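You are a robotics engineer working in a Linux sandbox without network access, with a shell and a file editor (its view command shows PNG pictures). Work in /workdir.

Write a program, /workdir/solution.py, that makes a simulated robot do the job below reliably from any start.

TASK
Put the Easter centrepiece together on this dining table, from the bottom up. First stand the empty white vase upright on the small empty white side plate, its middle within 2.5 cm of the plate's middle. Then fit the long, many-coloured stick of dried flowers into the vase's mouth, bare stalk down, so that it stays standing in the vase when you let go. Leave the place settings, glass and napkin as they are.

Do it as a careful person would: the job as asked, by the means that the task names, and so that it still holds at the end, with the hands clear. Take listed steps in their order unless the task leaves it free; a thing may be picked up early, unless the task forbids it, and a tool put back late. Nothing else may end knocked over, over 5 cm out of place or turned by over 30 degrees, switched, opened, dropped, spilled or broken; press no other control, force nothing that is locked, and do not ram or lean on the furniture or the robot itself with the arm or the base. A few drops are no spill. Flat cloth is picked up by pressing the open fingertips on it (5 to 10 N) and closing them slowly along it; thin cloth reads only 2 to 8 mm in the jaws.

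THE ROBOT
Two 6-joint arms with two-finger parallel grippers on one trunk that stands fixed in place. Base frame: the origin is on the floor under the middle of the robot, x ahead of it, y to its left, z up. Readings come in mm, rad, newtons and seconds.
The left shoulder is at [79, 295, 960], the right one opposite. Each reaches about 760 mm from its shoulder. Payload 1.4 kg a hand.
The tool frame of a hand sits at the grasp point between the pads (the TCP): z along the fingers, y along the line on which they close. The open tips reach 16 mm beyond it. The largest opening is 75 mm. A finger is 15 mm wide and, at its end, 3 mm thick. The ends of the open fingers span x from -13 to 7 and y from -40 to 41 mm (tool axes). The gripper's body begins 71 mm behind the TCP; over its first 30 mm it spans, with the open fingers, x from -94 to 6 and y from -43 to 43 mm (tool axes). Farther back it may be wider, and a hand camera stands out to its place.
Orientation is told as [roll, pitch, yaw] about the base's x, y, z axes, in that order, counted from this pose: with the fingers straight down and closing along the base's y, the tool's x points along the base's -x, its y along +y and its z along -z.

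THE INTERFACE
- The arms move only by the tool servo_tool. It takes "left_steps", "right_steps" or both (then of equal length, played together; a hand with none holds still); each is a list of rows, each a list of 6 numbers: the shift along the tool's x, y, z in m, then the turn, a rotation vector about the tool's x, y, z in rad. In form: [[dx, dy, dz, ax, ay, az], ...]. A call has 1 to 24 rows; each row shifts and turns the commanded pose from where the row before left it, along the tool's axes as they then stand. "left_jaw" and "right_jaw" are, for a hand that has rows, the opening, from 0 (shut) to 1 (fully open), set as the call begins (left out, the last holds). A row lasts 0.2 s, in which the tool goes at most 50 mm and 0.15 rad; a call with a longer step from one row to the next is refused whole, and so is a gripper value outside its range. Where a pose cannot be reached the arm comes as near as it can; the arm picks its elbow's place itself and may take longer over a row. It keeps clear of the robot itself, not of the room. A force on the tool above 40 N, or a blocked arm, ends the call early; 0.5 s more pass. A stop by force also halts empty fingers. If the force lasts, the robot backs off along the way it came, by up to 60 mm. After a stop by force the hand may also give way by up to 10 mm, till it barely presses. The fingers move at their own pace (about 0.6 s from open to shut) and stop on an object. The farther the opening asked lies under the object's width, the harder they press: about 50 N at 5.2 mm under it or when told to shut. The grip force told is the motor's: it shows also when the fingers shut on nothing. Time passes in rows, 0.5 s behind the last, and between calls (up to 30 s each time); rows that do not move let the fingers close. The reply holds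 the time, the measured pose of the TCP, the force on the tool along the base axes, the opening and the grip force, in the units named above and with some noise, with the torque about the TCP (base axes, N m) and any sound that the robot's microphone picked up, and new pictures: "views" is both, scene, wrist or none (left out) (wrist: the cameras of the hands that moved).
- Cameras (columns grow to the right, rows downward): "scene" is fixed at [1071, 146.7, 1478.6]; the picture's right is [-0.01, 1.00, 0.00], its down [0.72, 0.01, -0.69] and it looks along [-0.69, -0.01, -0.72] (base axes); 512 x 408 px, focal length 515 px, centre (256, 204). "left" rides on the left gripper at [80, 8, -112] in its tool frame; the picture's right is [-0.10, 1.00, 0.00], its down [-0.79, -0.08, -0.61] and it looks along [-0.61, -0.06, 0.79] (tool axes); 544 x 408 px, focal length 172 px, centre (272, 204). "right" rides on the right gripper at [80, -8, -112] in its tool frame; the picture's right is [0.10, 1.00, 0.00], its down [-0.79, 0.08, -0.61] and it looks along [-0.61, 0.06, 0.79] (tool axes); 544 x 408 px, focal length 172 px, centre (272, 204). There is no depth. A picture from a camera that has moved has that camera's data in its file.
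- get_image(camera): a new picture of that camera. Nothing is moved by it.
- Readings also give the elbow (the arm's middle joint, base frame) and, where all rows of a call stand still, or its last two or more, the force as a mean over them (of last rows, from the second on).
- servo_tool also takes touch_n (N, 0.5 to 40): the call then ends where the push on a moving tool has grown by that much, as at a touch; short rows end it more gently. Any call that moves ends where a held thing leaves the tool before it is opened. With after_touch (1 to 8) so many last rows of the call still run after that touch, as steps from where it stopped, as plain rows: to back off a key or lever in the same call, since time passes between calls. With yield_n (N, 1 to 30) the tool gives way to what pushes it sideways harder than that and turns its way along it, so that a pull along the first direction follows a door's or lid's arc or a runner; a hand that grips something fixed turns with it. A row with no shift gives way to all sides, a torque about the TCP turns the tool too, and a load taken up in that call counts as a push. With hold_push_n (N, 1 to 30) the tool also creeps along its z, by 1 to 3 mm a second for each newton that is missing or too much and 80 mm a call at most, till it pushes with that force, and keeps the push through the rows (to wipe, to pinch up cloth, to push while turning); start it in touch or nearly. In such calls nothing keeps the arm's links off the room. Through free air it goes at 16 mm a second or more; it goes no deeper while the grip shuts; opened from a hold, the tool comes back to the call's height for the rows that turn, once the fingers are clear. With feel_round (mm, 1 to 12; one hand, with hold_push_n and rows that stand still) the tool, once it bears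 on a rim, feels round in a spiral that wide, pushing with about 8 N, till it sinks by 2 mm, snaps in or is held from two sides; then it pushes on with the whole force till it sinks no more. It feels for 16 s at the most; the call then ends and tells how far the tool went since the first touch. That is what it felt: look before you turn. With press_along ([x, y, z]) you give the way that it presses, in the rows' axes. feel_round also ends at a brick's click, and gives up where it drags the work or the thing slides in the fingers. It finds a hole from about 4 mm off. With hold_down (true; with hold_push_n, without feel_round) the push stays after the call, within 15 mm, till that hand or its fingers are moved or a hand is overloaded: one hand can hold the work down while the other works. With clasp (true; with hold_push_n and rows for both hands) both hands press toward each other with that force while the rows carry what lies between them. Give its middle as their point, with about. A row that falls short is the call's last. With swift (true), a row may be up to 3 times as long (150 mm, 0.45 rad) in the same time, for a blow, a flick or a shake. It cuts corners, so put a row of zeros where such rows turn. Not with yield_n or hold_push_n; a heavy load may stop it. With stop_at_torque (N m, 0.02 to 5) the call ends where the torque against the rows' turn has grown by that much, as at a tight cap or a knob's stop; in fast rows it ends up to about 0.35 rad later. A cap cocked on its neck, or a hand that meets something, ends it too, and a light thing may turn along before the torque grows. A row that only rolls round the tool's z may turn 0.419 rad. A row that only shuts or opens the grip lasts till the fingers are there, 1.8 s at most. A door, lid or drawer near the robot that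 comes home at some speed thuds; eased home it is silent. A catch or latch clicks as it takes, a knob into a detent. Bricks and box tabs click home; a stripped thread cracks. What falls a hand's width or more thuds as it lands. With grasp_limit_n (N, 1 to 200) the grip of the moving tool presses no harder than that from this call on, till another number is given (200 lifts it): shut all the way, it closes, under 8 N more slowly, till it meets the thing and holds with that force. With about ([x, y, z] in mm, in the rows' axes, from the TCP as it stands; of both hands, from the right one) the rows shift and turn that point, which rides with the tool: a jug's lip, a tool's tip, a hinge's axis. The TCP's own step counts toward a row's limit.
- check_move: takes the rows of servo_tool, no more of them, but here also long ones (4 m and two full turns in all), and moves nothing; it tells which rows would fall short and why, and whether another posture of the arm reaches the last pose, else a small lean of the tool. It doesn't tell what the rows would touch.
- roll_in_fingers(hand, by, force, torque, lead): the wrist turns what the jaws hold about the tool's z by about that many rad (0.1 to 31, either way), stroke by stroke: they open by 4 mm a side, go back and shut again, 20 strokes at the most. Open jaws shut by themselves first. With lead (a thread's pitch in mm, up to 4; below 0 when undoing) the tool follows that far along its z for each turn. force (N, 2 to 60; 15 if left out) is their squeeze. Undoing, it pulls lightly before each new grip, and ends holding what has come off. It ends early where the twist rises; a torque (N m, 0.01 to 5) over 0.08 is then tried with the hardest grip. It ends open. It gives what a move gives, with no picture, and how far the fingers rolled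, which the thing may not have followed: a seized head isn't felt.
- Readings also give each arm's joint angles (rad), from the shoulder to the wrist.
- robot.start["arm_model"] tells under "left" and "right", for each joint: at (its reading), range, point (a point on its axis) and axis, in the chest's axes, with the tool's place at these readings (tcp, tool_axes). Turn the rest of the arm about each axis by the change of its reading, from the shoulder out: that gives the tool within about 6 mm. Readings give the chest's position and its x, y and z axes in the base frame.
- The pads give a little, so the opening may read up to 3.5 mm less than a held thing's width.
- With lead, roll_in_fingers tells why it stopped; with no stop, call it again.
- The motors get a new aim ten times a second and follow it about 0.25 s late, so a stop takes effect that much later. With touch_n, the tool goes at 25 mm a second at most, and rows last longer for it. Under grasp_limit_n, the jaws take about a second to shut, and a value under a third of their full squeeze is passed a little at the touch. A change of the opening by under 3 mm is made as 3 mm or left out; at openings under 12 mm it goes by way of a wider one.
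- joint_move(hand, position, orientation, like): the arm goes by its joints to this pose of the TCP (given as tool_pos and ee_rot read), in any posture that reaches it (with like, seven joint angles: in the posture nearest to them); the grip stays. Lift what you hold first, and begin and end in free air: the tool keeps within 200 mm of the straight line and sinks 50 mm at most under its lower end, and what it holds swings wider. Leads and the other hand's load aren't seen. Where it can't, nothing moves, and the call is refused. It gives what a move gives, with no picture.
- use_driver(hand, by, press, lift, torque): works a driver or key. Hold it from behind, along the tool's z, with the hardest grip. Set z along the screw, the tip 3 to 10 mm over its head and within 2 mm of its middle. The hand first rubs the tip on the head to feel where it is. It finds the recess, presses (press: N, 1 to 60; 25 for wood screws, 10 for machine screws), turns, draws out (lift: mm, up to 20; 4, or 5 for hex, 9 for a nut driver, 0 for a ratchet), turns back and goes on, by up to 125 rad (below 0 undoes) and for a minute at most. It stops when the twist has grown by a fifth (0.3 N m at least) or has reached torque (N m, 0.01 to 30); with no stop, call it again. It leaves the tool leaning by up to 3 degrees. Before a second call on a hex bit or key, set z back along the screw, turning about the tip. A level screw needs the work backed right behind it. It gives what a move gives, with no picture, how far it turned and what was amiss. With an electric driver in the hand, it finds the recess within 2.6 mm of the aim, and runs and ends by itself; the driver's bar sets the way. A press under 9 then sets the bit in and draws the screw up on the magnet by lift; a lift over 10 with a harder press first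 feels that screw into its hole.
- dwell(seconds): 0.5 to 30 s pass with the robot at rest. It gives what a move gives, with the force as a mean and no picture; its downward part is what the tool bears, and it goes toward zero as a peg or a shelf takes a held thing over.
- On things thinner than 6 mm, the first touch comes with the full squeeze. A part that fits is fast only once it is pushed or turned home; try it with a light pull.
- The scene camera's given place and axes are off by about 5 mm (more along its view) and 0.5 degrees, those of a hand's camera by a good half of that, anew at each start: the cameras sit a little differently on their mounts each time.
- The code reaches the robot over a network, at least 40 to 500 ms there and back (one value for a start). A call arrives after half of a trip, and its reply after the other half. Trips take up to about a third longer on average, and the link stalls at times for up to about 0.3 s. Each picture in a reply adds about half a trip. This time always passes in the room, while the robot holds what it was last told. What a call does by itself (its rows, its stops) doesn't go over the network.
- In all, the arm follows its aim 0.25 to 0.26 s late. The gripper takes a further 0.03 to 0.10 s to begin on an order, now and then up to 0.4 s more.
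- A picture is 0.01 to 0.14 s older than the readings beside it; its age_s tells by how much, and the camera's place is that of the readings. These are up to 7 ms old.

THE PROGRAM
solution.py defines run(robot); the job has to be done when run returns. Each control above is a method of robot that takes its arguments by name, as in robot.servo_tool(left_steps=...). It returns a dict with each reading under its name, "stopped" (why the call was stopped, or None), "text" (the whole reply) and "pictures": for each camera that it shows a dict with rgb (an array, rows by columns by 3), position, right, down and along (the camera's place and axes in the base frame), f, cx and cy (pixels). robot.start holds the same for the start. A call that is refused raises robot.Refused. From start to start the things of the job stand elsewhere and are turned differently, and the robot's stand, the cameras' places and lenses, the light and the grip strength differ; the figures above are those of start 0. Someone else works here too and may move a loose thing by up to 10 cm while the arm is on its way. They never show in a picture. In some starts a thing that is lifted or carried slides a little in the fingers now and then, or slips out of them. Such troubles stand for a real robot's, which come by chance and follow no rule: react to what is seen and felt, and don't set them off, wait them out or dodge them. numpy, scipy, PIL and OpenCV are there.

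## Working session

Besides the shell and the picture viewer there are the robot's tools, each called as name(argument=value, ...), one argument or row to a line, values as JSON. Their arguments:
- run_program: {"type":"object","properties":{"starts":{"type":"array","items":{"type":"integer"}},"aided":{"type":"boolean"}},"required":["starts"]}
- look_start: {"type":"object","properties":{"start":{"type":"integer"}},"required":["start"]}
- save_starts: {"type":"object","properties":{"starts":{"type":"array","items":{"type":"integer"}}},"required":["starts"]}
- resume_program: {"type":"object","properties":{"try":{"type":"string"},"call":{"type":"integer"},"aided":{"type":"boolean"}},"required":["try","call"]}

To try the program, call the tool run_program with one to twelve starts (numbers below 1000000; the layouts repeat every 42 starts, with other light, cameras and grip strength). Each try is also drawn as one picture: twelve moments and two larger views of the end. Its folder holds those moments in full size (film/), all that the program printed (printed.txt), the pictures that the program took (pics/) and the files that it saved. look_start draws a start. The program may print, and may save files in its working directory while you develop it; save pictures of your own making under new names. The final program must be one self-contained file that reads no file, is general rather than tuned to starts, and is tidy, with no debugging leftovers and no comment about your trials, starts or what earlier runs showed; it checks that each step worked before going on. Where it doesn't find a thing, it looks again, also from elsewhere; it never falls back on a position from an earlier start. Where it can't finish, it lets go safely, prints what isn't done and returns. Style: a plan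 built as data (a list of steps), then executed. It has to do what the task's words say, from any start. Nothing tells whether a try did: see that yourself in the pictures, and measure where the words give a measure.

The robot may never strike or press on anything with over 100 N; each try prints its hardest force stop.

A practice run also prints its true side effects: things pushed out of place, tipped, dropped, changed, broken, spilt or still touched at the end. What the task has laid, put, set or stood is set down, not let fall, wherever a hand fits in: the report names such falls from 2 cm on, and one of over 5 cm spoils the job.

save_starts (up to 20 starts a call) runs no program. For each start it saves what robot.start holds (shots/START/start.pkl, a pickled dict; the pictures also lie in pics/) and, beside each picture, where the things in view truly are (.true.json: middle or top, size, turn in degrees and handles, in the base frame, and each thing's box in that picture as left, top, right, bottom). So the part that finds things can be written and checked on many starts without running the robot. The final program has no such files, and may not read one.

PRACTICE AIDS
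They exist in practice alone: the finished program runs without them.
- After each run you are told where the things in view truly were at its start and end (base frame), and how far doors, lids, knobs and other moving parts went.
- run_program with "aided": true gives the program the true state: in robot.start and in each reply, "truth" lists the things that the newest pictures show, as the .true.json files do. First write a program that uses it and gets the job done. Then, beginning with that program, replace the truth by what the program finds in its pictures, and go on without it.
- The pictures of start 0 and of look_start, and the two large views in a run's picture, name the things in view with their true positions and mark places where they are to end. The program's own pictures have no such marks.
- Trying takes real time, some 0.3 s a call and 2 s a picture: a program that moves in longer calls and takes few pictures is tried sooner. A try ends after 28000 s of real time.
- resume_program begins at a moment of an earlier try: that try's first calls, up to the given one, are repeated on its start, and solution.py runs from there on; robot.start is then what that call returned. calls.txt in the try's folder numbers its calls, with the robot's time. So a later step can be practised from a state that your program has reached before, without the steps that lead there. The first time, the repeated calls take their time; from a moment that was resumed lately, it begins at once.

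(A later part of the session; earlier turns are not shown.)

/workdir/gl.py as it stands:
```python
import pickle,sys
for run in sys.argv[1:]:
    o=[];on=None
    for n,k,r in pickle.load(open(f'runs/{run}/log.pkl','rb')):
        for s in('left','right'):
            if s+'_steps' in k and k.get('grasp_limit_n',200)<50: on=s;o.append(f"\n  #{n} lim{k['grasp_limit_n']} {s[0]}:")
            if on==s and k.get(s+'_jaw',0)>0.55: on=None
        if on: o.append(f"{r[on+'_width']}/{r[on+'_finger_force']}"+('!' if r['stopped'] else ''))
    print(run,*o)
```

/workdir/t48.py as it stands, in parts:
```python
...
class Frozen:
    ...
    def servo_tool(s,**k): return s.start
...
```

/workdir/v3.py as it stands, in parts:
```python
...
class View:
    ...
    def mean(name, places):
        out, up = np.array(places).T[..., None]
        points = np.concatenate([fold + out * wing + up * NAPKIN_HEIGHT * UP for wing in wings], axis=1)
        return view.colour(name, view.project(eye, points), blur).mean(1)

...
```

```bash
cd /workdir && cat src/f_planning.py
```

```text
# ------------------------------------------------------------------ planning

ROOMY, TIGHT = 45.0, 12.0
FINGERTIP = 16.0
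PLINTH_FRONT, PLINTH_TOP = 155.0, 880.0
MAST = [0, 0, 50, 0, 2000, 0]
# Balls that cover the hand, in the tool frame: x, y, z, radius. A finger's y counts from its pad.
FINGER_BALLS = np.array([[0, 2, 8, 8], [-8, 4, -12, 14], [-2, 8, -33, 12], [-29, 7, -31, 16],
                         [-3, 14, -57, 15], [-33, 13, -55, 18], [-65, 13, -55, 26]])
BODY_BALLS = np.array([[-12, -25, -75, 21], [-12, 25, -75, 21], [-75, -25, -75, 22], [-75, 25, -75, 22],
                       [-44, 0, -110, 30], [-44, 0, -150, 30], [-44, 0, -185, 32], [-95, 0, -170, 40],
                       [25, 0, -125, 8], [55, 0, -125, 8], [87, 0, -123, 18]])
# Balls on the upper arm, the forearm and the wrist: link, share of its length, radius.
LINK_BALLS = ((0, 0.4, 50), (0, 0.7, 50), (1, 0, 55), (1, 0.25, 55), (1, 0.5, 50), (1, 0.75, 45), (2, 0, 42), (2, 1, 38))
# Balls along a thing's axis: distance from its foot or tip, radius.
AXIS_BALLS = {Vase: np.array([[50, 52], [85, 53], [110, 53]]),
              Stick: np.array([[s, 5 if s < 110 else STICK_RADIUS] for s in np.linspace(5, 345, 15)])}

HOVER, NEAR, WITHDRAW = 95.0, 40.0, 90.0
VASE_CARRY, PINCH_OPENING, PINCH_WIDTH, PINCH_SHORTFALL = 40.0, 52.0, 14.0, 27.0
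STICK_LIFT, STICK_OPENING, TIP_CLEARANCE = 105.0, 48.0, 4.0
# The stick's way into the vase: its lean, its tip's offset towards the lean, its tip's height over the foot.
INSERTION = ((np.radians(12), -5, 160), (np.radians(18), -18, 70), (np.radians(27), -33, VASE_FLOOR + 2))


def with_radius(centres, radius):
    return np.concatenate([centres, np.broadcast_to(radius, centres.shape[:-1])[..., None]], -1)


def thing_balls(thing):
    (origin, axis), (places, radii) = thing, AXIS_BALLS[type(thing)].T
    return with_radius(origin[..., None, :] + places[:, None] * axis[..., None, :], radii)


def arm_balls(base, joints, opening):
    """The balls of the fingers, and those of the rest of the arm."""
    places, pose = skeleton(base, joints)
    fingers = np.vstack([(FINGER_BALLS + [0, opening / 2, 0, 0]) * [1, sign, 1, 1] for sign in (-1, 1)])
    links = np.stack([with_radius(places[k] + share * (places[k + 1] - places[k]), radius)
                      for k, share, radius in LINK_BALLS], -2)
    fingers, body = (with_radius(in_base(pose, balls[:, :3]), balls[:, 3]) for balls in (fingers, BODY_BALLS))
    return fingers, np.concatenate([body, links], -2)


def columns_of(thing):
    """A thing as upright columns: x, y, radius, bottom, top, rounding."""
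    if isinstance(thing, Vase):
        return [[*(thing.foot + VASE_HEIGHT * thing.axis)[:2], VASE_RADIUS, 0, thing.foot[2] + VASE_HEIGHT, 0]]
    if isinstance(thing, Stick):
        return ball_columns(thing_balls(thing))
    if isinstance(thing, Napkin):
        inward = heading(thing.heading)
        wings = [NAPKIN_WING[0] * inward + sign * NAPKIN_WING[1] * np.cross(UP, inward) for sign in (-1, 1)]
        return ([[*(thing.fold + t * wing)[:2], 4, 0, TABLE + (1 - t) * NAPKIN_HEIGHT, 0]
                 for wing in wings for t in np.linspace(0, 0.9, 6)]
                + [[*(thing.fold + GLASS_OFFSET * inward)[:2], GLASS_RADIUS, 0, TABLE + GLASS_HEIGHT, 0]])
    return [[*thing[:2], PLATE_RADIUS, 0, TABLE + PLATE_HEIGHT, 0]]


def ball_columns(balls):
    return [[x, y, 0, z, z, radius] for x, y, z, radius in balls]


class Room:
    """One arm among the things, the other arm and the robot's own stand. Gaps are in mm."""

    def __init__(self, arm, other, things):
        self.arm = arm
        self.columns = np.array([MAST, *ball_columns(np.vstack(arm_balls(other.base, other.joints, 0)) + [0, 0, 0, 20]),
                                 *(column for thing in things for column in columns_of(thing))], np.float32)

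    def gap(self, balls, floor):
        x, y, z, radius = np.moveaxis(balls.astype(np.float32), -1, 0)
        gap = np.minimum(z - floor, np.hypot(np.maximum(x - PLINTH_FRONT, 0), np.maximum(z - PLINTH_TOP, 0)))
        for cx, cy, size, bottom, top, rounding in self.columns:
            out, off = np.sqrt((x - cx) ** 2 + (y - cy) ** 2) - size, np.maximum(z - top, bottom - z)
            gap = np.minimum(gap, np.sqrt(np.maximum(out, 0) ** 2 + np.maximum(off, 0) ** 2)
                             + np.minimum(np.maximum(out, off), 0) - rounding)
        return (gap - radius).min(-1)

    def arm_gap(self, joints, opening, held=None, floors=(SETTINGS_TOP, SETTINGS_TOP)):
        """The least gap around the arm and what it holds; nearness to a joint's limit counts as a small gap."""
        gap = np.minimum(600 * self.arm.margin(joints), 3 * ROOMY)
        fingers, rest = arm_balls(self.arm.base, joints[gap > -ROOMY], opening)
        gaps = [gap[gap > -ROOMY], self.gap(fingers, floors[0]), self.gap(rest, floors[1])]
        if held is not None:
            balls = thing_balls(held)
            centres = in_base(forward(self.arm.base, joints[gap > -ROOMY]), balls[:, :3])
            gaps.append(self.gap(with_radius(centres, balls[:, 3]), floors[0]))
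        gap[gap > -ROOMY] = np.min(gaps, axis=0)
        return gap

    def pose_gap(self, poses, opening):
        """The least gap over several poses of a hand that may come down to the table."""
        return self.arm_gap(np.array([self.arm.solve(pose) for pose in poses]), opening, floors=(0, TABLE + 20)).min(0)


def raised(pose, height):
    return Pose(pose.position + height * UP, pose.rotation)


def hovering(pose, height):
    """Over a pose, and drawn back the more the fingers tilt."""
    return Pose(pose.position + height * (UP - 0.42 * pose.rotation[..., 2] * [1, 1, 0]), pose.rotation)


def approach_poses(pose):
    return [hovering(pose, HOVER), hovering(pose, NEAR), pose]


def withdrawn(pose):
    return Pose(pose.position - WITHDRAW * pose.rotation[..., 2], pose.rotation)


def pick(arrays, index):
    return type(arrays)(*(a[index] for a in arrays))


def hand_pose(held, point, attitude):
    """The tool's pose that has a held thing's foot or tip at this point and its axis along the attitude's z."""
    origin, axis = held
    side = unit(np.array([0.0, 1.0, 0.0]) - axis * axis[..., 1:2])
    rotation = attitude @ np.stack([np.cross(side, axis), side, axis], -2)
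    return Pose(point - apply(rotation, origin), rotation)


def clear_path(start, goal, spread, gaps):
    """The straight way between two sets of numbers, bent as little as keeps it clear."""
    t, spread = np.linspace(0, 1, 21)[:, None], np.tile(spread, 2)

    def paths(x):
        once, twice = np.split(x[:, None], 2, axis=-1)
        return start + t * (goal - start) + np.sin(np.pi * t) * once + np.sin(2 * np.pi * t) * twice

    def score(x, _):
        return -(np.maximum(ROOMY - gaps(paths(x)), 0) ** 2).mean(1) - 3 * ((x / spread) ** 2).sum(1)

    for scale, samples in ((1, 96), (2.5, 400)):
        path = paths(maximise(score, 0 * spread, scale * spread, rounds=9, samples=samples)[0][None])
        gap = gaps(path)[0]
        if gap.min() > min(2 * TIGHT, gap[0] - 3, gap[-1] - 3):
            return path[0, 1:]
    raise Setback("no clear way")


def plan_route(room, goal, opening, held=None):
    path = clear_path(room.arm.joints, goal, np.array([0.15, 0.2, 0.25, 0.25, 0.25, 0.25]),
                      lambda joints: room.arm_gap(joints, opening, held))
    return path[::-1][::int(np.clip(1.4 / np.abs(path - path[-1]).max(), 1, 20))][::-1]


def plan_post(room, targets, scene, shunned):
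    """Joint angles at which a hand's camera sees the targets and the arm hinders neither work nor the scene camera."""
    arm = room.arm
    sights = unit(scene - targets)

    def score(joints, _=None):
        pose = forward(arm.base, joints)
        eye = Eye(pose.position + pose.rotation @ arm.mount.position, arm.mount.axes @ pose.rotation.transpose(0, 2, 1))
        u, v = np.moveaxis(arm.lens.project(eye, targets[None]) / [arm.lens.width, arm.lens.height], -1, 0)
        seen = ramp(np.min([u, 1 - u, v, 0.43 - v], axis=0), -0.15, 0.04).mean(1)
        balls = np.concatenate(arm_balls(arm.base, joints, 0), -2)[..., None, :]
        offsets, radius = balls[..., :3] - targets, balls[..., 3]
        hindrance = [(length(offsets[..., :2]) - radius).min((1, 2)) - 230,
                     (np.sign(arm.base[1]) * balls[..., 1] - radius).min((1, 2)) - 220,
                     (length(offsets - sights * dot(offsets, sights)) - radius).min((1, 2)) - 50,
                     2 * (room.arm_gap(joints, FULL_OPENING) - 90), eye.position[:, 2] - 1030,
                     *(length(eye.position - place) - 150 for place in shunned)]
        return (300 * seen - 0.15 * length(eye.position[:, None] - targets).mean(1) + np.minimum(hindrance, 0).sum(0)
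                - 4 * length(joints - arm.joints))

    seeds = np.random.default_rng(0).uniform([-1.3, -1.2, 0.6, -1.3, -1.3, -1.5], [1.3, 0.8, 2.6, 1.3, 1.3, 1.5], (3000, 6))
    values = score(seeds)
    joints, best = max((maximise(score, seeds[k], np.full(6, 0.15), rounds=8, samples=120)
                        for k in np.argsort(-values)[:3]), key=lambda found: found[1])
    return joints if best > score(arm.joints[None])[0] + 15 else None


# The vase is pinched by its wall, at the side, with the fingers tilted as much as the reach needs.

def rim_pinches():
    """The vase in the tool's frame for each pinch, and how awkward that pinch is."""
    tilts = np.r_[degrees(27, 75, 3), np.radians([75, 75, 75])]
    depths = np.r_[np.interp(tilts[:-3], np.radians([30, 45, 58, 66, 75]), [27, 23, 17, 13, 8]), 5, 2, -1]
    side, k = grid([-1, 1], np.arange(len(tilts)))
    tilt, depth = tilts[k], depths[k]
    ahead = (7 / np.cos(tilt) + depth * np.tan(tilt) - 13) / 2
    to_tool = FINGERS_DOWN @ turn(1, tilt)
    foot = apply(to_tool, -vector(ahead, side * (VASE_RADIUS - PINCH_WIDTH / 2), VASE_HEIGHT - depth))
    return Vase(foot, to_tool @ UP), 80 * (tilt - np.radians(42)) ** 2 + 5 * np.maximum(8 - depth, 0)


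def best_yaws(room, held, vase):
    """For each hold of the vase: the best heading for the hand with the vase standing so, and its merit."""
    swivel = degrees(-90, 90, 7.5)
    yaws = bearing(vase.foot - room.arm.base) + swivel
    pose = hand_pose(Vase(held.foot[:, None], held.axis[:, None]), vase.foot, swing(UP, vase.axis) @ turn(2, yaws))
    gaps = room.pose_gap(approach_poses(pose), PINCH_OPENING)
    merits = np.where(gaps > TIGHT, np.minimum(gaps, ROOMY) - 8 * swivel ** 2, -np.inf)
    return yaws[merits.argmax(1)], merits.max(1)


def plan_pinch(room, vase, spot):
    """Merit, hold and the hand's heading for taking the vase to a spot, also if the arm falls a little short."""
    held, awkward = rim_pinches()
    leaving, outward = best_yaws(room, held, spot)[1], heading(bearing(vase.foot - room.arm.base))
    for shortfall in range(0, 50, 5):
        yaws, taking = best_yaws(room, held, Vase(vase.foot - shortfall * outward, vase.axis))
        merits = taking + leaving - awkward - 5 * shortfall
        if np.isfinite(merits.max()):
            break
    return merits.max(), pick(held, merits.argmax()), yaws[merits.argmax()]


def pinch_pose(arm, held, vase, yaw):
    """At the end of its reach the hand stays a little short; the closing fingers then draw the vase into line."""
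    for shortfall in np.linspace(0, PINCH_SHORTFALL, 10):
        pose = hand_pose(held, vase.foot - shortfall * heading(yaw), swing(UP, vase.axis) @ turn(2, yaw))
        if arm.margin(arm.solve(pose)) > 0.01:
            break
    return pose


def plan_carry(room, held, foot, yaw):
    """The way of the upright vase from where it hangs to this place and heading."""
    arm = room.arm
    start = np.r_[in_base(arm.pose, held.foot[None])[0], bearing(arm.pose.rotation[:, 1]) - np.pi / 2]
    start[3] = yaw + (start[3] - yaw + np.pi) % (2 * np.pi) - np.pi

    def joints(x):
        return arm.solve(hand_pose(held, x[..., :3], turn(2, x[..., 3])))

    def gaps(x):
        pose = forward(arm.base, joints(x))
        balls = thing_balls(Vase(x[..., :3], np.broadcast_to(UP, pose.position.shape)))
        return np.minimum(room.arm_gap(joints(x), 0), room.gap(balls, TABLE) + 15)

    return joints(clear_path(start, np.r_[foot, yaw], np.array([20, 20, 8, 0.25]), gaps))


# The stick is taken across its flowers, from above, with the fingertips just over the table. The bare stalk would snap.

StickGrip = namedtuple("StickGrip", "held spin place")


def stick_grips(places):
    """Grips at these distances from the tip, with the hand either way round, leaning and rolled."""
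    place, way, lean, roll = grid(places, [-1, 1], degrees(-20, 30, 10), degrees(-20, 20, 10))
    along = vector(way * np.cos(lean), 0, -np.sin(lean))
    corner = np.maximum(7 * way * np.sin(lean), -3 * way * np.sin(lean)) + (STICK_OPENING / 2 + 2) * np.abs(np.sin(roll))
    depth = FINGERTIP + (corner + TIP_CLEARANCE - STICK_RADIUS) / (np.cos(lean) * np.cos(roll))
    held = Stick(vector(0, 0, depth) - place[:, None] * along, along)
    return StickGrip(held, roll + np.pi * (way > 0), place), 15 * np.abs(roll) + 100 * roll ** 2 + 10 * np.abs(lean - 0.2)


def grip_at(grips, k):
    return StickGrip(pick(grips.held, k), grips.spin[k], grips.place[k])


def grip_pose(grip, stick):
    lean = np.arccos(stick.along[2])
    return hand_pose(grip.held, stick.tip, turn(2, bearing(stick.along)) @ turn(1, lean) @ turn(2, grip.spin))


def insertion_poses(held, vase, azimuth, twist):
    return [hand_pose(held, vase.foot + offset * heading(azimuth) + height * UP,
                      turn(2, azimuth) @ turn(1, lean) @ turn(2, twist)) for lean, offset, height in INSERTION]


def insertion_gap(room, poses):
    return room.pose_gap([*poses, withdrawn(poses[-1])], FULL_OPENING)


def plan_insertion(room, held, vase, joints, middle):
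    """Merit, the way that the stick will lean and the hand's twist about it.

    The pose is near the given joint angles, and the stick leans towards the table's middle, where it is safe to fall.
    """
    azimuth, twist = grid(degrees(0, 345, 15), degrees(0, 345, 15))
    poses = insertion_poses(held, vase, azimuth, twist)
    gaps = insertion_gap(room, poses)
    awkward = 6 * length(room.arm.solve(poses[0]) - joints) - 8 * np.cos(azimuth - bearing(middle - vase.foot))
    merits = np.where(gaps > TIGHT, np.minimum(gaps, ROOMY) - awkward, -np.inf)
    return merits.max(), azimuth[merits.argmax()], twist[merits.argmax()]


def plan_stick_pick(room, stick, vase, middle):
    """Merit and grip for lifting the stick, best at its point of balance, and standing it in the vase."""
    grips, awkward = stick_grips([182, 205, 228, 257, 289])
    pose = grip_pose(grips, stick)
    gaps = room.pose_gap([*approach_poses(pose), hovering(pose, STICK_LIFT)], STICK_OPENING)
    awkward = awkward + 0.4 * np.abs(grips.place - STICK_BALANCE)
    merits = np.where(gaps > 1.5 * TIGHT, np.minimum(gaps, ROOMY) - awkward, -np.inf)
    best = -np.inf, None
    for rank, k in enumerate(np.argsort(-merits)[:min(24, np.isfinite(merits).sum())]):
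        if rank >= 5 and np.isfinite(best[0]):
            break
        grip = grip_at(grips, k)
        lifted = room.arm.solve(hovering(grip_pose(grip, stick), STICK_LIFT))
        merit = merits[k] + plan_insertion(room, grip.held, vase, lifted, middle)[0]
        best = max(best, (merit, grip), key=lambda plan: plan[0])
    return best


def slid(stick, distance):
    return Stick(stick.tip - distance * stick.along, stick.along)


def plan_stick_lift(room, held, inward):
    """Poses that lift the stick and take it along itself towards the table's middle, as far as there is room."""
    pose = room.arm.goal
    along, poses = pose.rotation @ held.along, []
    for height in np.linspace(STICK_LIFT / 4, STICK_LIFT, 4):
        slides = np.linspace(0, np.clip(inward, -height, height), 12)[:, None]
        places = pose.position + height * UP - slides * along
        joints = room.arm.solve(Pose(places, np.broadcast_to(pose.rotation, (len(places), 3, 3))))
        clear = np.minimum.accumulate(room.arm_gap(joints, 2 * STICK_RADIUS, floors=(0, TABLE + 20))) > 1.5 * TIGHT
        poses.append(Pose(places[clear][-1], pose.rotation) if clear.any() else hovering(pose, height))
    return poses


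def free_run(room, views, stick, way):
    """How far the stick can slide towards its tip (1) or its head (-1)."""
    reach = np.arange(25.0, 300.0, 10.0)
    points = slid(stick, way * reach[:, None] - STICK_LENGTH * (way < 0)).tip
    free = bare_runner(views, points) & (room.gap(with_radius(points, TIGHT)[:, None], 0) > 0)
    return np.append(reach[~free], reach[-1])[0] - reach[0]


def plan_stick_drag(room, stick, distance):
    """Merit, grip and length of the best stroke that draws the stick along itself, at most by this distance."""
    grips, awkward = stick_grips([124, 140, 160, 196, 226, 257, 289])
    gaps, best = np.inf, (-np.inf, None, 0)
    for stroke in np.linspace(0, distance, 1 + int(abs(distance) / 15)):
        gaps = np.minimum(gaps, room.pose_gap(approach_poses(grip_pose(grips, slid(stick, stroke))), STICK_OPENING))
        ease = 2 * np.minimum(gaps, ROOMY) + 20 * np.minimum(gaps, TIGHT) - awkward
        merits = np.where(gaps > 0, abs(stroke) + ease, -np.inf)
        if abs(stroke) > 25:
            best = max(best, (merits.max(), grip_at(grips, merits.argmax()), stroke), key=lambda plan: plan[0])
    return best
```

```bash
cd /workdir && for r in runs/033* runs/04[0-1]* runs/047* runs/048* runs/049* runs/05*; do if [ -f $r/dent.txt ]; then echo "== $r"; cut -c1-900 $r/dent.txt; fi; done
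```

```text
== runs/033_start101
  PX 37.1
44.0>44.0/0.1   PX 44.4
  PX 44.5
0.0@1.5>29.4/1.0,29.4/1.1 44.0>44.4/0.0   PX 43.5
0.0@1.5>28.7/1.2,28.7/2.1 44.0>43.9/0.1   PX 44.0
0.0@2.5>28.2/2.0,28.4/1.7 44.0@200>44.4/0.1   PX 44.1
0.0@2.5>26.4/4.5,26.4/4.3 44.0@200>44.4/0.0   PX 44.1
0.0@2.5>25.3/6.1,25.3/6.3 44.0@200>44.4/0.0   PX 43.6
34.0>34.3/0.2 27.0@1.5>27.0/3.8<stopped in row 4 (left hand): the held thing left the tool; the commanded pose is now the measured one>,27.0/3.2,27.0/3.0 44.0>44.0/0.0   PX 43.4
34.0>32.0/0.0 26.0@2.5>28.2/1.8,28.2/1.8,28.2/2.0 44.0>44.4/0.1   PX 43.6
34.0>34.3/0.0 27.5@2.5>28.1/2.4<stopped in row 4 (left hand): the held thing left the tool; the commanded pose is now the measured one>,28.1/2.3,28.1/2.7 44.0>44.0/0.1   PX 43.3
34.0>32.1/0.0 26.0@3.5>26.2/4.2<stopped in row 4 (left hand): the held thing left the tool; the commanded pose is now the measured one>,26.2/4.6,26.2/4.8 44.0>44.2/0.1   PX 43.5
34.0>32.3/0.0 27.5@3.5>25.5/6.0<stopped in row 4 (left hand): the held thing left the tool; the commanded pose is now the measured one>,26.0/5.0,26.0/5.3 44.0>44.0/0.0   PX 43.6
34.0>35.0/0.1 28.4@4.5>27.0/3.0,27.0/3.7,27.0/2.9 44.0>44.0/0.0   PX 43.5
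34.0>34.2/0.1 26.5@4.5>26.5/3.7<stopped in row 4 (left hand): the held thing left the tool; the commanded pose is now the measured one>,26.5/4.1,26.5/3.8 44.0>44.5/0.1   PX 43.4
34.0>34.5/0.1 28.4@4.5>26.7/3.4<stopped in row 3 (left hand): the held thing left the tool; the commanded pose is now the measured one>,26.7/4.3,26.7/3.1 44.0>43.7/0.0   PX 43.5
34.0>34.7/0.0 28.4@200>26.7/3.4,26.7/3.6,26.7/3.7 44.0>43.7/0.0   PX 43.6
34.0>33.7/0.0 27.5@200>26.2/4.4<stopped in row 4 (left hand): the held thing left the tool; the commanded pose is now the measured one>,26.4/4.2,26.4/4.3 44.0>44.4/0.0   PX 43.4
0.0@1.5>26.0/4.4,26.0/5.1 44.0>44.0/0.1   PX 43.3
== runs/040_start101
44.0>44.0/0.1   PX 44.6
0.0@1>29.4/1.1,29.4/1.3 30.6>29.4/1.0,29.4/1.1 L4.5>29.4/1.0 L4.5>29.4/1.6 44.0>44.4/0.0   PX 43.6
0.0@1>29.6/1.1,29.6/0.6 30.4>29.6/1.2,29.6/1.6 L4.5>29.6/0.8 L4.5>29.6/1.3 44.0>43.5/0.0   PX 43.6
0.0@1>28.9/1.4,28.9/1.6 28.9>28.9/1.4,28.9/1.6 L4.5>28.9/1.5 L4.5>28.9/1.3 44.0>43.9/0.2   PX 44.1
0.0@1>26.9/3.7,26.9/3.4 38.0>37.7/0.0 0.0@1>29.2/1.4,29.2/0.8 30.8>29.2/2.2,29.2/1.3 L4.5>29.2/0.6 L4.5>29.2/1.6 44.0>44.2/0.0   PX 43.4
0.0@1>29.4/0.6,29.4/1.4 31.6>32.6/0.2,29.8/0.9 L4.5>29.8/0.8 L4.5>29.8/0.8 44.0>43.9/0.1   PX 43.3
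0.0@1>29.2/1.7,29.2/1.7 28.6>29.2/1.5,29.2/1.2 L4.5>29.8/1.9 L4.5>27.4/3.4 44.0>44.4/0.0   PX 43.4
0.0@1>29.6/0.8,29.6/0.5 30.4>29.6/0.9,29.6/0.9 L4.5>29.6/2.2 L4.5>29.6/1.8 44.0>43.5/0.0   PX 43.3
0.0@1>28.9/1.6,28.9/1.3 30.1>28.9/1.4,28.9/1.8 L4.5>28.9/1.9 L4.5>28.9/2.3 44.0>43.9/0.1   PX 43.3
0.0@1>29.2/1.2,29.2/1.4 29.6>29.2/1.9,29.2/1.6 L4.5>29.2/1.3 L4.5>29.2/0.8 44.0>44.2/0.1   PX 43.4
0.0@1>29.6/1.3,29.6/1.3 L4.5>25.7/5.9 L4.5>25.7/5.6 44.0>43.7/0.1   PX 43.4
0.0@1>29.1/1.6,29.1/1.4 L4.5>25.8/6.0 L4.5>25.8/5.3 44.0>43.9/0.0   PX 43.0
== runs/041_start101
44.0>44.0/0.1   PX 44.6
0.0@1>29.4/1.1,29.4/1.3 0.0@2>29.4/1.0,29.4/1.1 0.0@2.5>26.2/4.9,26.2/5.1 26.9>26.2/4.7 44.0>44.2/0.2   PX 43.6
0.0@1>29.6/0.7,29.6/1.2 0.0@2>25.7/5.6,25.7/5.8 26.4>25.7/5.2 44.0>43.7/0.1   PX 43.6
0.0@1>29.1/1.2,29.1/1.4 0.0@2>29.1/1.5,29.1/0.9 0.0@2.5>24.8/7.0,24.8/6.5 25.5>24.8/6.9 44.0>43.9/0.0   PX 42.8
0.0@1>29.1/0.8,29.1/1.3 0.0@2>25.8/4.7,25.8/4.6 26.5>25.8/4.3 44.0>43.9/0.0   PX 42.9
0.0@1>29.1/0.8,29.1/1.2 0.0@2.5>25.3/5.1,25.3/5.7 26.0>25.3/5.0 44.0>44.4/0.0   PX 42.6
0.0@1>29.6/1.1,29.6/0.7 0.0@2.5>25.7/4.5,25.7/4.7 26.4>25.7/4.9 44.0>43.7/0.0   PX 42.6
0.0@1>28.9/1.4,28.9/1.2 0.0@2.5>25.7/4.7,25.7/4.8 26.4>25.7/4.4 44.0>43.7/0.1   PX 42.7
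0.0@1>26.5/3.8,26.5/3.2 0.0@2.5>26.5/3.5,26.5/3.5 0.0@3.2>26.5/3.2,26.5/3.5 0.0@3.9>26.5/3.3,26.5/3.4 27.2>26.5/3.0 44.0>43.5/0.1   PX 42.5
0.0@1>28.7/1.7,28.7/1.7 0.0@3>24.7/7.3,24.7/6.9 25.4>24.7/6.3 44.0>43.5/0.1   PX 42.2
0.0@1>28.7/1.2,28.7/1.5 0.0@3>25.7/4.6,25.7/5.1 26.4>25.7/5.1 44.0>43.5/0.1   PX 42.2
0.0@1>28.7/1.0,28.7/1.3 0.0@3>23.8/7.0,23.6/7.1 24.3>23.6/7.2 44.0>43.7/0.0   PX 41.2
0.0@1>28.1/1.3,28.1/1.1 0.0@3>24.0/7.0,24.0/6.6 24.7>24.0/6.8 44.0>44.0/0.1   PX 41.6
0.0@1>25.2/4.5,25.2/4.1 25.9>25.2/3.9 44.0>44.0/0.1   PX 41.3
0.0@1>25.2/4.1,25.2/4.2 25.9>25.2/4.5 44.0>44.2/0.1   PX 40.5
0.0@1>25.8/5.8,25.3/3.4 0.0@3.5>25.3/4.1,25.3/3.8 26.0>25.3/4.0 44.0>44.4/0.0   PX 40.8
== runs/055_start119
  PX 19.3
36.0>35.9/0.1,35.9/0.0 32.0>31.8/0.1,31.8/0.2 28.5>26.8/0.4,26.8/0.9 48.0>47.9/0.2,47.9/0.0   PX 22.9
31.0>30.8/0.0,30.8/0.1 27.5>27.0/1.7!,27.0/1.8 31.0>31.0/0.0,31.0/0.0 27.5>26.7/2.5!,26.7/1.4 32.5>32.7/0.1,32.7/0.0 27.5>26.1/2.4!,26.1/1.7 32.5>32.1/0.0,32.1/0.1 27.5>27.1/1.1!,27.3/1.2 34.5>34.4/0.0,34.4/0.0 27.5>27.4/0.7!,27.4/1.2 34.5>34.5/0.0,34.5/0.1 27.5>25.9/2.6!,25.9/2.5 37.5>37.9/0.1,37.9/0.1 27.5>26.4/1.5!,26.4/1.6 37.5>37.4/0.0,37.4/0.1 27.5>26.2/2.4!,26.2/2.4 48.0>48.3/0.0,48.3/0.0   PX 22.0
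33.0>33.3/0.1,33.3/0.1 28.0>26.6/1.7!,26.6/2.0 33.0>33.4/0.1,33.4/0.0 28.0>26.6/2.4,26.6/1.6 32.0>32.5/0.0,32.5/0.0 27.0>25.9/2.6!,25.9/2.5 32.0>31.9/0.1,31.9/0.0 27.0>26.2/1.9!,26.2/1.9 31.5>31.3/0.1,31.3/0.1 26.5>26.6/2.5,26.6/2.2 31.5>31.6/0.1,31.6/0.1 26.5>25.2/2.9!,25.3/3.3 31.0>31.3/0.1,31.3/0.1 26.0>25.3/2.6!,25.3/3.4 31.0>31.3/0.0,31.3/0.1 26.0>25.6/3.1!,25.6/3.0 30.5>30.6/0.0,30.6/0.1 25.5>23.8/5.4!,23.8/5.6 30.5>30.8/0.0,30.8/0.1 25.5>23.6/5.7!,25.1/0.0 48.0>48.1/0.1,48.1/0.1   PX 18.0
42.5>42.1/0.1,42.1/0.0 27.5>27.1/0.1,27.1/0.0 42.5>42.1/0.0,42.1/0.1 27.5>27.1/0.1,27.1/0.0 47.5>47.1/0.0,47.1/0.1 27.5>27.1/0.1,27.1/0.1 47.5>47.1/0.1,47.1/0.0 27.5>27.1/0.0,27.1/0.0 48.0>48.1/0.0,48.1/0.1   PX 19.6
32.5>32.1/0.1,32.1/0.1 27.5>27.1/0.1,27.1/0.0 32.5>32.1/0.1,32.1/0.0 27.5>27.1/0.1,27.1/0.0 48.0>48.1/0.0,48.1/0.1   PX 18.0
== runs/056_start101
  PX 42.1
36.0>36.0/0.1,36.0/0.0 32.0>32.0/0.0,32.0/0.0 28.5>29.8/1.5!,28.6/0.1! 48.0>47.4/0.1,47.4/0.0   PX 36.7
31.0>30.4/0.1,30.4/0.1 27.5>27.5/0.0,27.5/0.0 31.0>30.4/0.1,30.4/0.0 27.5>27.5/0.1,27.5/0.0 32.5>32.5/0.0,32.5/0.0 27.5>27.5/0.1,27.5/0.2 32.5>32.5/0.1,32.5/0.0 27.5>27.5/0.0,27.5/0.1 34.5>34.5/0.0,34.5/0.0 27.5>27.5/0.1,27.5/0.1 34.5>34.5/0.0,34.5/0.0 27.5>27.5/0.1,27.5/0.0 37.5>37.6/0.1,37.6/0.1 27.5>27.5/0.1,27.5/0.1 37.5>37.6/0.0,37.6/0.2 27.5>27.5/0.1,27.5/0.1 48.0>47.4/0.1,47.4/0.1   PX 36.7
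33.0>32.5/0.1,32.5/0.1 28.0>27.5/0.0,27.5/0.1 33.0>32.5/0.1,32.5/0.1 28.0>27.5/0.1,27.5/0.0 32.0>32.5/0.0,32.5/0.1 27.0>26.5/0.3,26.5/0.7 32.0>31.6/0.1,31.6/0.1 27.0>26.7/0.7,26.7/0.6 31.5>31.6/0.1,31.6/0.1 26.5>26.2/0.0,26.2/0.1 31.5>31.3/0.1,31.3/0.0 26.5>26.2/0.1,26.2/0.1 31.0>31.3/0.1,31.3/0.0 26.0>26.2/0.1,26.2/0.1 31.0>31.3/0.2,31.3/0.1 26.0>26.2/0.0,26.2/0.1 30.5>30.3/0.0,30.3/0.1 25.5>25.3/0.8,25.3/0.8 30.5>30.3/0.2,30.3/0.0 25.5>25.3/0.7,25.3/0.7 48.0>48.5/0.1,48.5/0.1   PX 34.1
42.5>42.3/0.0,42.3/0.2 27.5>27.4/0.0,27.4/0.0 42.5>42.3/0.0,42.3/0.1 27.5>27.4/0.1,27.4/0.0 47.5>47.4/0.1,47.4/0.0 27.5>27.4/0.0,27.4/0.1 47.5>47.4/0.1,47.4/0.0 27.5>27.4/0.0,27.4/0.1 48.0>48.5/0.0,48.5/0.0   PX 34.0
32.5>32.5/0.1,32.5/0.0 27.5>27.4/0.0,27.4/0.0 32.5>32.5/0.0,32.5/0.1 27.5>27.4/0.0,27.4/0.1 48.0>48.5/0.0,48.5/0.1   PX 34.1
```

```bash
cd /workdir && ls runs/056_start101; tail -n +124 runs/056_start101/calls.txt | head -12 | cut -c1-260; for r in $(ls runs | grep -E "^04[2-5]"); do [ -f runs/$r/log.pkl ] && python3 gl.py $r | cut -c1-150; done 2>&1 | head -120
```

```text
calls.txt
dent.txt
film
film.png
pics
printed.txt
solution.py
124 309.8 s servo_tool
125 311.1 s servo_tool
126 312.6 s servo_tool
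127 313.9 s servo_tool
128 315.1 s servo_tool
129 316.4 s servo_tool
130 318.0 s servo_tool
131 318.9 s servo_tool
132 320.3 s servo_tool
133 321.6 s servo_tool
134 322.9 s servo_tool
135 324.4 s servo_tool
042_start101
042_start3 
  #40 lim1.5 l: 29.5/2.0 29.5/1.9 29.5/1.6 29.5/1.9 29.5/1.2 29.4/1.7 
  #62 lim1.5 l: 29.4/1.9 29.4/2.3 29.4/1.9 29.4/1.1 29.4/1.6 29.5/1.8 
  #84 lim1.5 l: 26.6/2.2 26.6/2.2 26.6/1.7 26.5/1.8 26.4/1.6 26.4/0.7 
  #106 lim2.5 l: 26.2/4.6 26.2/5.2 26.2/4.6 26.2/5.4 26.2/5.3 26.2/5.6 26.2/4.8 26.2/4.8 26.2/5.3 26.2/4.7 26.2/4.8 26.2/4.3 26.2/4.6 26.2/4.7 26.2/4.
043_start101 
  #81 lim1.5 l: 29.2/1.7 29.2/1.2 29.2/1.1 29.2/1.1 29.2/0.8 29.2/1.3 
  #102 lim1.5 l: 25.7/3.1 25.7/2.8 25.7/2.7 25.5/2.2 25.3/1.9 25.3/1.2 
  #125 lim2.5 l: 26.0/4.0 26.0/4.6 26.0/4.2 26.0/4.6 26.0/4.6 26.0/4.6 26.0/4.7 26.0/4.4 26.0/4.2 26.0/4.7 26.0/4.6 26.0/4.4 26.0/4.4 26.0/4.5 26.0/4.
```

```bash
cd /workdir && cat > dent2.py <<'EOF'
import sys;sys.path.insert(0,"/workdir")
import numpy as np,cv2
S=[[0.]*6]
class T:
    def __init__(s,robot,side='left'): s.r=robot;s.out=open('dent.txt','w');s.o=[];s.side=side;s.sign=1
    def g(s,r): return f"{r[s.side+'_width']}/{r[s.side+'_finger_force']}"+('!' if r['stopped'] else '')
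    def call(s,rows,w=None,lim=None,**k):
        if w is not None:k[s.side+'_jaw']=w/75
        if lim is not None:k['grasp_limit_n']=lim
        return s.r.servo_tool(**{s.side+'_steps':rows},**k)
    def open(s,w):
        r=s.call(S*3,w,200);s.o.append(f"  [{r[s.side+'_width']}]"+('!' if r['stopped'] else ''))
    def close(s,w,lim,tiny=True):
        s.sign*=-1
        r=s.call([[s.sign*1e-4,0,0,0,0,0]] if tiny else S*4,w,lim);t=f"{w:.1f}@{lim:g}>"+s.g(r)
        r=s.r.dwell(seconds=0.5);t+=','+s.g(r)
        r=s.call(S);t+=','+s.g(r)
        s.o.append(t);return r[s.side+'_width'],r[s.side+'_finger_force']
    def pic(s):
        s.call(S*3,48,200)
        r=s.call(S,views='wrist');im=np.asarray(r['pictures'][s.side]['rgb'],float)[60:150,200:340]
        m=np.clip((im[...,2]-im[...,1]-4)/16,0,1)
        print(*s.o,'  PX %.1f'%m.sum(1).mean(),file=s.out);s.out.flush();s.o=[]
EOF
cat > solution.py <<'EOF'
import sys;sys.path.insert(0,"/workdir")
from dent2 import *
def run(robot):
    t=T(robot);t.pic();rng=np.random.default_rng(1)
    for w,lim in ((28.5,1.5),(28.5,3.5),(27.5,1.5),(27.5,3.5),(26.5,1.5),(26.5,3.5)):
        for k in range(8):
            t.open(rng.uniform(35,44));t.close(w,lim)
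        t.pic()
EOF
```

```text
(no output)
```

resume_program(
  try="046_start119",
  call=44,
)

```text
start 119: the program ran to its end; ended at 409 s after 206 calls; force stops 0; side effects: easter palm broken; picture: runs/057_start119/film.png
truly, at the start (base frame, mm): vase middle [635.0, 243.0, 820.0], turned -50.0 degrees; side plate middle [453.0, -28.0, 768.0], turned 135.0 degrees; dried flower palm middle [394.0, 47.0, 775.0], turned -135.0 degrees; vase top [635.0, 243.0, 766.0], turned -50.0 degrees; boiled egg half middle [360.0, 344.0, 777.0], turned 39.0 degrees; soup plate middle [346.0, 357.0, 784.0], turned 126.0 degrees; tall glass middle [317.0, 111.0, 828.0], turned 135.0 degrees; folded daffodil napkin middle [338.0, 80.0, 837.0], turned -133.0 degrees; glass charger plate middle [346.0, 361.0, 770.0], turned -154.0 degrees; sausage slice middle [351.0, 388.0, 773.0], turned 135.0 degrees; soup spoon middle [171.0, 258.0, 766.0], turned -42.0 degrees; fork middle [455.0, 534.0, 766.0], turned -48.0 degrees; fork middle [647.0, -226.0, 766.0], turned 137.0 degrees
truly, at the end (base frame, mm): vase middle [455.0, -32.0, 824.0], turned -80.0 degrees; side plate middle [453.0, -28.0, 768.0], turned 135.0 degrees; dried flower palm middle [395.0, 44.0, 775.0], turned -134.0 degrees; folded daffodil napkin middle [338.0, 80.0, 837.0], turned -133.0 degrees; tall glass middle [317.0, 111.0, 828.0], turned 135.0 degrees; boiled egg half middle [360.0, 344.0, 777.0], turned 39.0 degrees; soup plate middle [346.0, 357.0, 784.0], turned 126.0 degrees; soup spoon middle [171.0, 258.0, 766.0], turned -42.0 degrees; glass charger plate middle [346.0, 361.0, 770.0], turned -154.0 degrees; sausage slice middle [351.0, 388.0, 773.0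], turned 135.0 degrees; fork middle [647.0, -226.0, 766.0], turned 137.0 degrees; sausage slice middle [759.0, -22.0, 773.0], turned 135.0 degrees; glass charger plate middle [757.0, -50.0, 770.0], turned 118.0 degrees; soup plate middle [758.0, -49.0, 784.0], turned -70.0 degrees; boiled egg half middle [771.0, -65.0, 777.0], turned 43.0 degrees; fork middle [455.0, 534.0, 766.0], turned -48.0 degrees
```

resume_program(
  try="043_start101",
  call=124,
)

```text
start 101: the program ran to its end; ended at 580 s after 206 calls; force stops 0; side effects: easter palm broken; picture: runs/058_start101/film.png
truly, at the start (base frame, mm): vase middle [633.0, 170.0, 820.0], turned 55.0 degrees; side plate middle [488.0, -64.0, 768.0], turned 135.0 degrees; dried flower palm middle [429.0, 12.0, 775.0], turned -135.0 degrees; tall glass middle [352.0, 76.0, 828.0], turned 135.0 degrees; soup spoon middle [206.0, 223.0, 766.0], turned -42.0 degrees; folded daffodil napkin middle [374.0, 45.0, 837.0], turned -133.0 degrees; boiled egg half middle [395.0, 309.0, 777.0], turned 39.0 degrees; soup plate middle [382.0, 322.0, 784.0], turned 126.0 degrees; glass charger plate middle [382.0, 325.0, 770.0], turned -154.0 degrees; sausage slice middle [386.0, 353.0, 773.0], turned 135.0 degrees; fork middle [490.0, 498.0, 766.0], turned -48.0 degrees
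truly, at the end (base frame, mm): vase middle [490.0, -64.0, 824.0], turned 57.0 degrees; side plate middle [486.0, -63.0, 768.0], turned 135.0 degrees; dried flower palm middle [599.0, 164.0, 775.0], turned -137.0 degrees; folded daffodil napkin middle [372.0, 44.0, 837.0], turned -133.0 degrees; tall glass middle [352.0, 76.0, 828.0], turned 135.0 degrees; boiled egg half middle [395.0, 309.0, 777.0], turned 39.0 degrees; soup plate middle [382.0, 322.0, 784.0], turned 126.0 degrees; glass charger plate middle [382.0, 325.0, 770.0], turned -154.0 degrees; sausage slice middle [386.0, 353.0, 773.0], turned 135.0 degrees; sausage slice middle [794.0, -57.0, 773.0], turned 135.0 degrees; glass charger plate middle [792.0, -85.0, 770.0], turned 118.0 degrees; soup plate middle [793.0, -84.0, 784.0], turned -70.0 degrees; fork middle [682.0, -262.0, 766.0], turned 137.0 degrees; boiled egg half middle [806.0, -100.0, 777.0], turned 43.0 degrees; fork middle [490.0, 498.0, 766.0], turned -48.0 degrees; soup spoon middle [206.0, 223.0, 766.0], turned -42.0 degrees
```

```bash
cd /workdir && for r in runs/057* runs/058*; do echo "== $r"; cat $r/dent.txt; done
```

```text
== runs/057_start119
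  PX 20.1
  [39.8] 28.5@1.5>28.1/1.6,27.9/0.8,27.9/0.7   [43.9] 28.5@1.5>29.1/1.2,28.8/1.0,28.8/0.4   [35.9] 28.5@1.5>27.1/2.1,27.1/1.5,27.1/1.7   [43.2] 28.5@1.5>28.3/1.9,28.3/0.8,28.3/0.8!   [37.4] 28.5@1.5>28.5/1.2,28.3/0.5,28.3/0.6!   [38.4] 28.5@1.5>28.6/0.9,28.5/0.9,28.5/0.5!   [42.4] 28.5@1.5>27.9/1.7,27.8/1.3,27.8/1.1   [38.9] 28.5@1.5>28.9/1.1,28.8/0.4,28.9/0.7   PX 23.9
  [39.8] 28.5@3.5>28.1/0.7,28.1/0.9,28.1/1.1   [34.9] 28.5@3.5>27.0/2.2,26.8/1.8,26.8/1.4   [41.9] 28.5@3.5>27.4/2.4,27.1/2.0,27.1/1.2   [40.2] 28.5@3.5>28.3/0.7!,28.3/1.0,28.3/0.5   [38.2] 28.5@3.5>27.1/2.1,27.0/1.7,27.0/1.7   [42.0] 28.5@3.5>27.4/1.5,27.3/1.4,27.3/1.2   [37.4] 28.5@3.5>28.5/1.1,28.3/0.9,28.3/0.5!   [39.4] 28.5@3.5>27.4/4.0,26.8/1.3,26.8/1.5   PX 23.6
  [35.9] 27.5@1.5>27.1/1.7!,27.1/2.0,27.1/1.7   [38.2] 27.5@1.5>26.8/7.6,27.9/0.1,27.9/0.0!   [36.9] 27.5@1.5>27.9/0.1,27.9/0.0,27.9/0.1   [36.9] 27.5@1.5>28.1/0.1,28.1/0.1,28.1/0.1   [42.0] 27.5@1.5>26.1/1.2,26.1/0.5,26.1/0.6   [37.0] 27.5@1.5>28.1/0.0,28.1/0.0,28.1/0.1   [39.1] 27.5@1.5>26.2/0.8,26.1/0.3,26.2/0.6   [44.2] 27.5@1.5>26.2/0.6,26.2/0.8,26.2/0.8   PX 20.9
  [43.2] 27.5@3.5>28.2/0.0,28.2/0.1,28.2/0.0   [41.2] 27.5@3.5>26.6/0.4,26.6/0.3,26.6/0.6   [39.4] 27.5@3.5>27.4/0.1,27.4/0.1,27.4/0.1   [37.5] 27.5@3.5>28.5/0.0,28.5/0.1,28.5/0.1   [36.4] 27.5@3.5>27.4/0.0,27.4/0.0,27.4/0.1   [43.5] 27.5@3.5>28.6/0.0,28.6/0.1,28.6/0.1   [39.6] 27.5@3.5>26.6/0.4,26.6/0.2,26.6/0.2   [35.5] 27.5@3.5>26.7/0.8,26.7/0.6,26.7/0.2   PX 21.8
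  [40.6] 26.5@1.5>25.9/1.7,25.8/0.8,25.8/0.6   [41.9] 26.5@1.5>22.8/30.5,26.6/0.0,26.6/0.1   [40.6] 26.5@1.5>25.6/0.5,25.6/0.6,25.6/0.0   [43.6] 26.5@1.5>25.8/0.3,25.6/0.5,25.6/0.3   [35.7] 26.5@1.5>26.8/0.0,26.8/0.0,26.8/0.0   [39.8] 26.5@1.5>25.1/1.2,25.1/1.1,25.1/1.4   [39.0] 26.5@1.5>27.0/0.0,27.0/0.0,27.0/0.2   [36.0] 26.5@1.5>27.0/0.1,27.0/0.1,27.0/0.1   PX 18.9
  [40.9] 26.5@3.5>26.2/0.3,26.2/0.3,26.2/0.1   [42.3] 26.5@3.5>27.3/0.0,27.3/0.0,27.3/0.0   [40.4] 26.5@3.5>25.5/0.4,25.3/0.7,25.3/0.2   [37.4] 26.5@3.5>25.5/0.9,25.5/0.9,25.5/0.1   [42.4] 26.5@3.5>25.1/1.8,24.8/1.1,24.8/1.0   [39.8] 26.5@3.5>26.8/0.1,26.8/0.0,26.8/0.0   [39.8] 26.5@3.5>25.2/1.4,25.1/0.9,25.1/0.6   [42.1] 26.5@3.5>27.1/0.0,27.1/0.0,27.1/0.0   PX 20.2
== runs/058_start101
  PX 42.4
  [40.0] 28.5@1.5>28.4/1.6,28.6/1.6,28.4/2.1!   [43.4] 28.5@1.5>28.7/1.0,28.7/1.5,28.7/0.9   [36.7] 28.5@1.5>26.9/2.6!,26.9/3.6,26.9/3.2   [43.9] 28.5@1.5>29.1/1.1,29.1/1.2,29.1/1.0   [38.1] 28.5@1.5>29.2/1.0,28.6/1.4,28.6/1.5!   [38.4] 28.5@1.5>28.1/7.2,23.0/21.1,28.2/0.0!   [42.3] 28.5@1.5>27.4/0.3,27.4/0.4,27.4/0.5   [38.4] 28.5@1.5>26.5/1.2,26.5/0.5,27.0/2.0   PX 36.8
  [39.8] 28.5@3.5>27.9/0.1,27.9/0.0,27.9/0.0   [34.9] 28.5@3.5>28.9/0.1,28.9/0.1,28.9/0.1   [41.8] 28.5@3.5>28.9/0.1,28.9/0.0,28.9/0.1   [40.0] 28.5@3.5>28.1/0.0,28.1/0.1,28.1/0.1   [38.1] 28.5@3.5>28.1/0.1,28.1/0.0,28.1/0.0   [42.0] 28.5@3.5>27.2/0.1,27.2/0.7,27.2/0.6   [38.2] 28.5@3.5>29.2/0.0,29.2/0.1,29.2/0.0   [39.3] 28.5@3.5>27.4/0.3,27.4/0.2,27.4/0.7   PX 36.9
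  [36.4] 27.5@1.5>27.4/1.0,27.4/0.2,27.4/1.1   [38.4] 27.5@1.5>26.7/1.0,26.7/0.6,26.7/0.1   [36.7] 27.5@1.5>27.7/0.0,27.7/0.1,27.7/0.0   [37.7] 27.5@1.5>25.8/0.6,25.8/1.0,25.8/0.7   [41.8] 27.5@1.5>27.0/0.8,27.0/0.3,27.0/0.3   [38.1] 27.5@1.5>26.4/0.9,26.4/0.6,26.4/0.7   [39.3] 27.5@1.5>27.4/0.5,27.4/0.8,27.4/1.1   [43.4] 27.5@1.5>25.8/1.4,28.6/0.0,25.7/0.5   PX 36.6
  [43.5] 27.5@3.5>26.0/1.5,25.8/1.2,25.8/1.3   [41.8] 27.5@3.5>27.4/0.5,27.4/0.1,27.4/0.6   [40.5] 27.5@3.5>28.4/0.0,28.4/0.1,28.4/0.1   [37.4] 27.5@3.5>25.8/1.3,25.8/1.0,25.8/1.1   [36.7] 27.5@3.5>26.9/0.5,26.9/0.8,26.9/0.5   [43.9] 27.5@3.5>26.2/0.9,26.2/1.1,26.2/1.5   [40.1] 27.5@3.5>28.1/0.0,28.1/0.2,28.1/0.0   [36.0] 27.5@3.5>26.2/0.7,26.2/1.0,26.2/0.9   PX 36.7
  [40.1] 26.5@1.5>25.7/2.0,25.5/1.9,25.5/1.3   [42.5] 26.5@1.5>24.8/2.0,24.8/1.5,24.8/1.8   [41.0] 26.5@1.5>26.0/0.8,26.0/0.9,26.0/0.6   [43.0] 26.5@1.5>25.3/1.1,25.3/0.9,25.3/1.4   [35.4] 26.5@1.5>26.4/0.3!,26.4/0.1,26.4/0.2   [39.4] 26.5@1.5>25.0/2.0,24.8/1.6,24.8/1.5   [38.9] 26.5@1.5>26.7/13.6,26.9/0.9,26.9/0.6   [35.9] 26.5@1.5>26.0/0.5,26.0/1.2,26.0/0.9   PX 36.5
  [41.0] 26.5@3.5>26.2/0.1,26.2/0.8,26.2/1.0   [43.2] 26.5@3.5>25.3/1.2,25.3/1.1,25.3/1.3   [40.5] 26.5@3.5>25.2/2.7,24.8/1.9,24.8/1.5   [37.7] 26.5@3.5>26.4/0.8,26.4/0.9,26.4/0.9   [42.3] 26.5@3.5>25.3/4.7,24.8/1.7,24.8/1.6   [39.8] 26.5@3.5>25.2/1.5,25.2/1.4,25.2/1.4   [39.1] 26.5@3.5>24.8/1.8,24.8/1.8,24.8/1.9   [41.8] 26.5@3.5>25.2/3.9,24.7/2.0,24.7/1.6   PX 36.4
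```

```bash
cd /workdir && cat > solution.py <<'EOF'
import sys;sys.path.insert(0,"/workdir")
from dent2 import *
def run(robot):
    t=T(robot);t.pic();rng=np.random.default_rng(1)
    for j in range(8):
        for k in range(8):
            t.open(rng.uniform(35,44));t.close(0,1)
        t.pic()
EOF
```

```text
(no output)
```

resume_program(
  try="046_start119",
  call=44,
)

```text
start 119: the program ran to its end; ended at 539 s after 274 calls; force stops 0; side effects: easter palm broken; picture: runs/059_start119/film.png
truly, at the start (base frame, mm): vase middle [635.0, 243.0, 820.0], turned -50.0 degrees; side plate middle [453.0, -28.0, 768.0], turned 135.0 degrees; dried flower palm middle [394.0, 47.0, 775.0], turned -135.0 degrees; vase top [635.0, 243.0, 766.0], turned -50.0 degrees; boiled egg half middle [360.0, 344.0, 777.0], turned 39.0 degrees; soup plate middle [346.0, 357.0, 784.0], turned 126.0 degrees; tall glass middle [317.0, 111.0, 828.0], turned 135.0 degrees; folded daffodil napkin middle [338.0, 80.0, 837.0], turned -133.0 degrees; glass charger plate middle [346.0, 361.0, 770.0], turned -154.0 degrees; sausage slice middle [351.0, 388.0, 773.0], turned 135.0 degrees; soup spoon middle [171.0, 258.0, 766.0], turned -42.0 degrees; fork middle [455.0, 534.0, 766.0], turned -48.0 degrees; fork middle [647.0, -226.0, 766.0], turned 137.0 degrees
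truly, at the end (base frame, mm): vase middle [455.0, -33.0, 824.0], turned -79.0 degrees; side plate middle [453.0, -30.0, 768.0], turned 136.0 degrees; dried flower palm middle [390.0, 38.0, 772.0], turned -147.0 degrees; folded daffodil napkin middle [338.0, 80.0, 837.0], turned -133.0 degrees; tall glass middle [317.0, 111.0, 828.0], turned 135.0 degrees; boiled egg half middle [360.0, 344.0, 777.0], turned 39.0 degrees; soup plate middle [346.0, 357.0, 784.0], turned 126.0 degrees; soup spoon middle [171.0, 258.0, 766.0], turned -42.0 degrees; glass charger plate middle [346.0, 361.0, 770.0], turned -154.0 degrees; sausage slice middle [351.0, 388.0, 773.0], turned 135.0 degrees; fork middle [647.0, -226.0, 766.0], turned 137.0 degrees; sausage slice middle [759.0, -22.0, 773.0], turned 135.0 degrees; glass charger plate middle [757.0, -50.0, 770.0], turned 118.0 degrees; soup plate middle [758.0, -49.0, 784.0], turned -70.0 degrees; boiled egg half middle [771.0, -65.0, 777.0], turned 43.0 degrees; fork middle [455.0, 534.0, 766.0], turned -48.0 degrees
```

resume_program(
  try="043_start101",
  call=124,
)

```text
start 101: the program ran to its end; ended at 680 s after 274 calls; force stops 0; side effects: none; picture: runs/060_start101/film.png
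truly, at the start (base frame, mm): vase middle [633.0, 170.0, 820.0], turned 55.0 degrees; side plate middle [488.0, -64.0, 768.0], turned 135.0 degrees; dried flower palm middle [429.0, 12.0, 775.0], turned -135.0 degrees; tall glass middle [352.0, 76.0, 828.0], turned 135.0 degrees; soup spoon middle [206.0, 223.0, 766.0], turned -42.0 degrees; folded daffodil napkin middle [374.0, 45.0, 837.0], turned -133.0 degrees; boiled egg half middle [395.0, 309.0, 777.0], turned 39.0 degrees; soup plate middle [382.0, 322.0, 784.0], turned 126.0 degrees; glass charger plate middle [382.0, 325.0, 770.0], turned -154.0 degrees; sausage slice middle [386.0, 353.0, 773.0], turned 135.0 degrees; fork middle [490.0, 498.0, 766.0], turned -48.0 degrees
truly, at the end (base frame, mm): vase middle [490.0, -64.0, 824.0], turned 57.0 degrees; side plate middle [486.0, -63.0, 768.0], turned 135.0 degrees; dried flower palm middle [601.0, 163.0, 775.0], turned -136.0 degrees; folded daffodil napkin middle [372.0, 44.0, 837.0], turned -133.0 degrees; tall glass middle [352.0, 76.0, 828.0], turned 135.0 degrees; boiled egg half middle [395.0, 309.0, 777.0], turned 39.0 degrees; soup plate middle [382.0, 322.0, 784.0], turned 126.0 degrees; glass charger plate middle [382.0, 325.0, 770.0], turned -154.0 degrees; sausage slice middle [386.0, 353.0, 773.0], turned 135.0 degrees; sausage slice middle [794.0, -57.0, 773.0], turned 135.0 degrees; soup plate middle [793.0, -84.0, 784.0], turned -70.0 degrees; glass charger plate middle [792.0, -85.0, 770.0], turned 118.0 degrees; fork middle [682.0, -262.0, 766.0], turned 137.0 degrees; boiled egg half middle [806.0, -100.0, 777.0], turned 43.0 degrees; fork middle [490.0, 498.0, 766.0], turned -48.0 degrees; soup spoon middle [206.0, 223.0,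 766.0], turned -42.0 degrees
```

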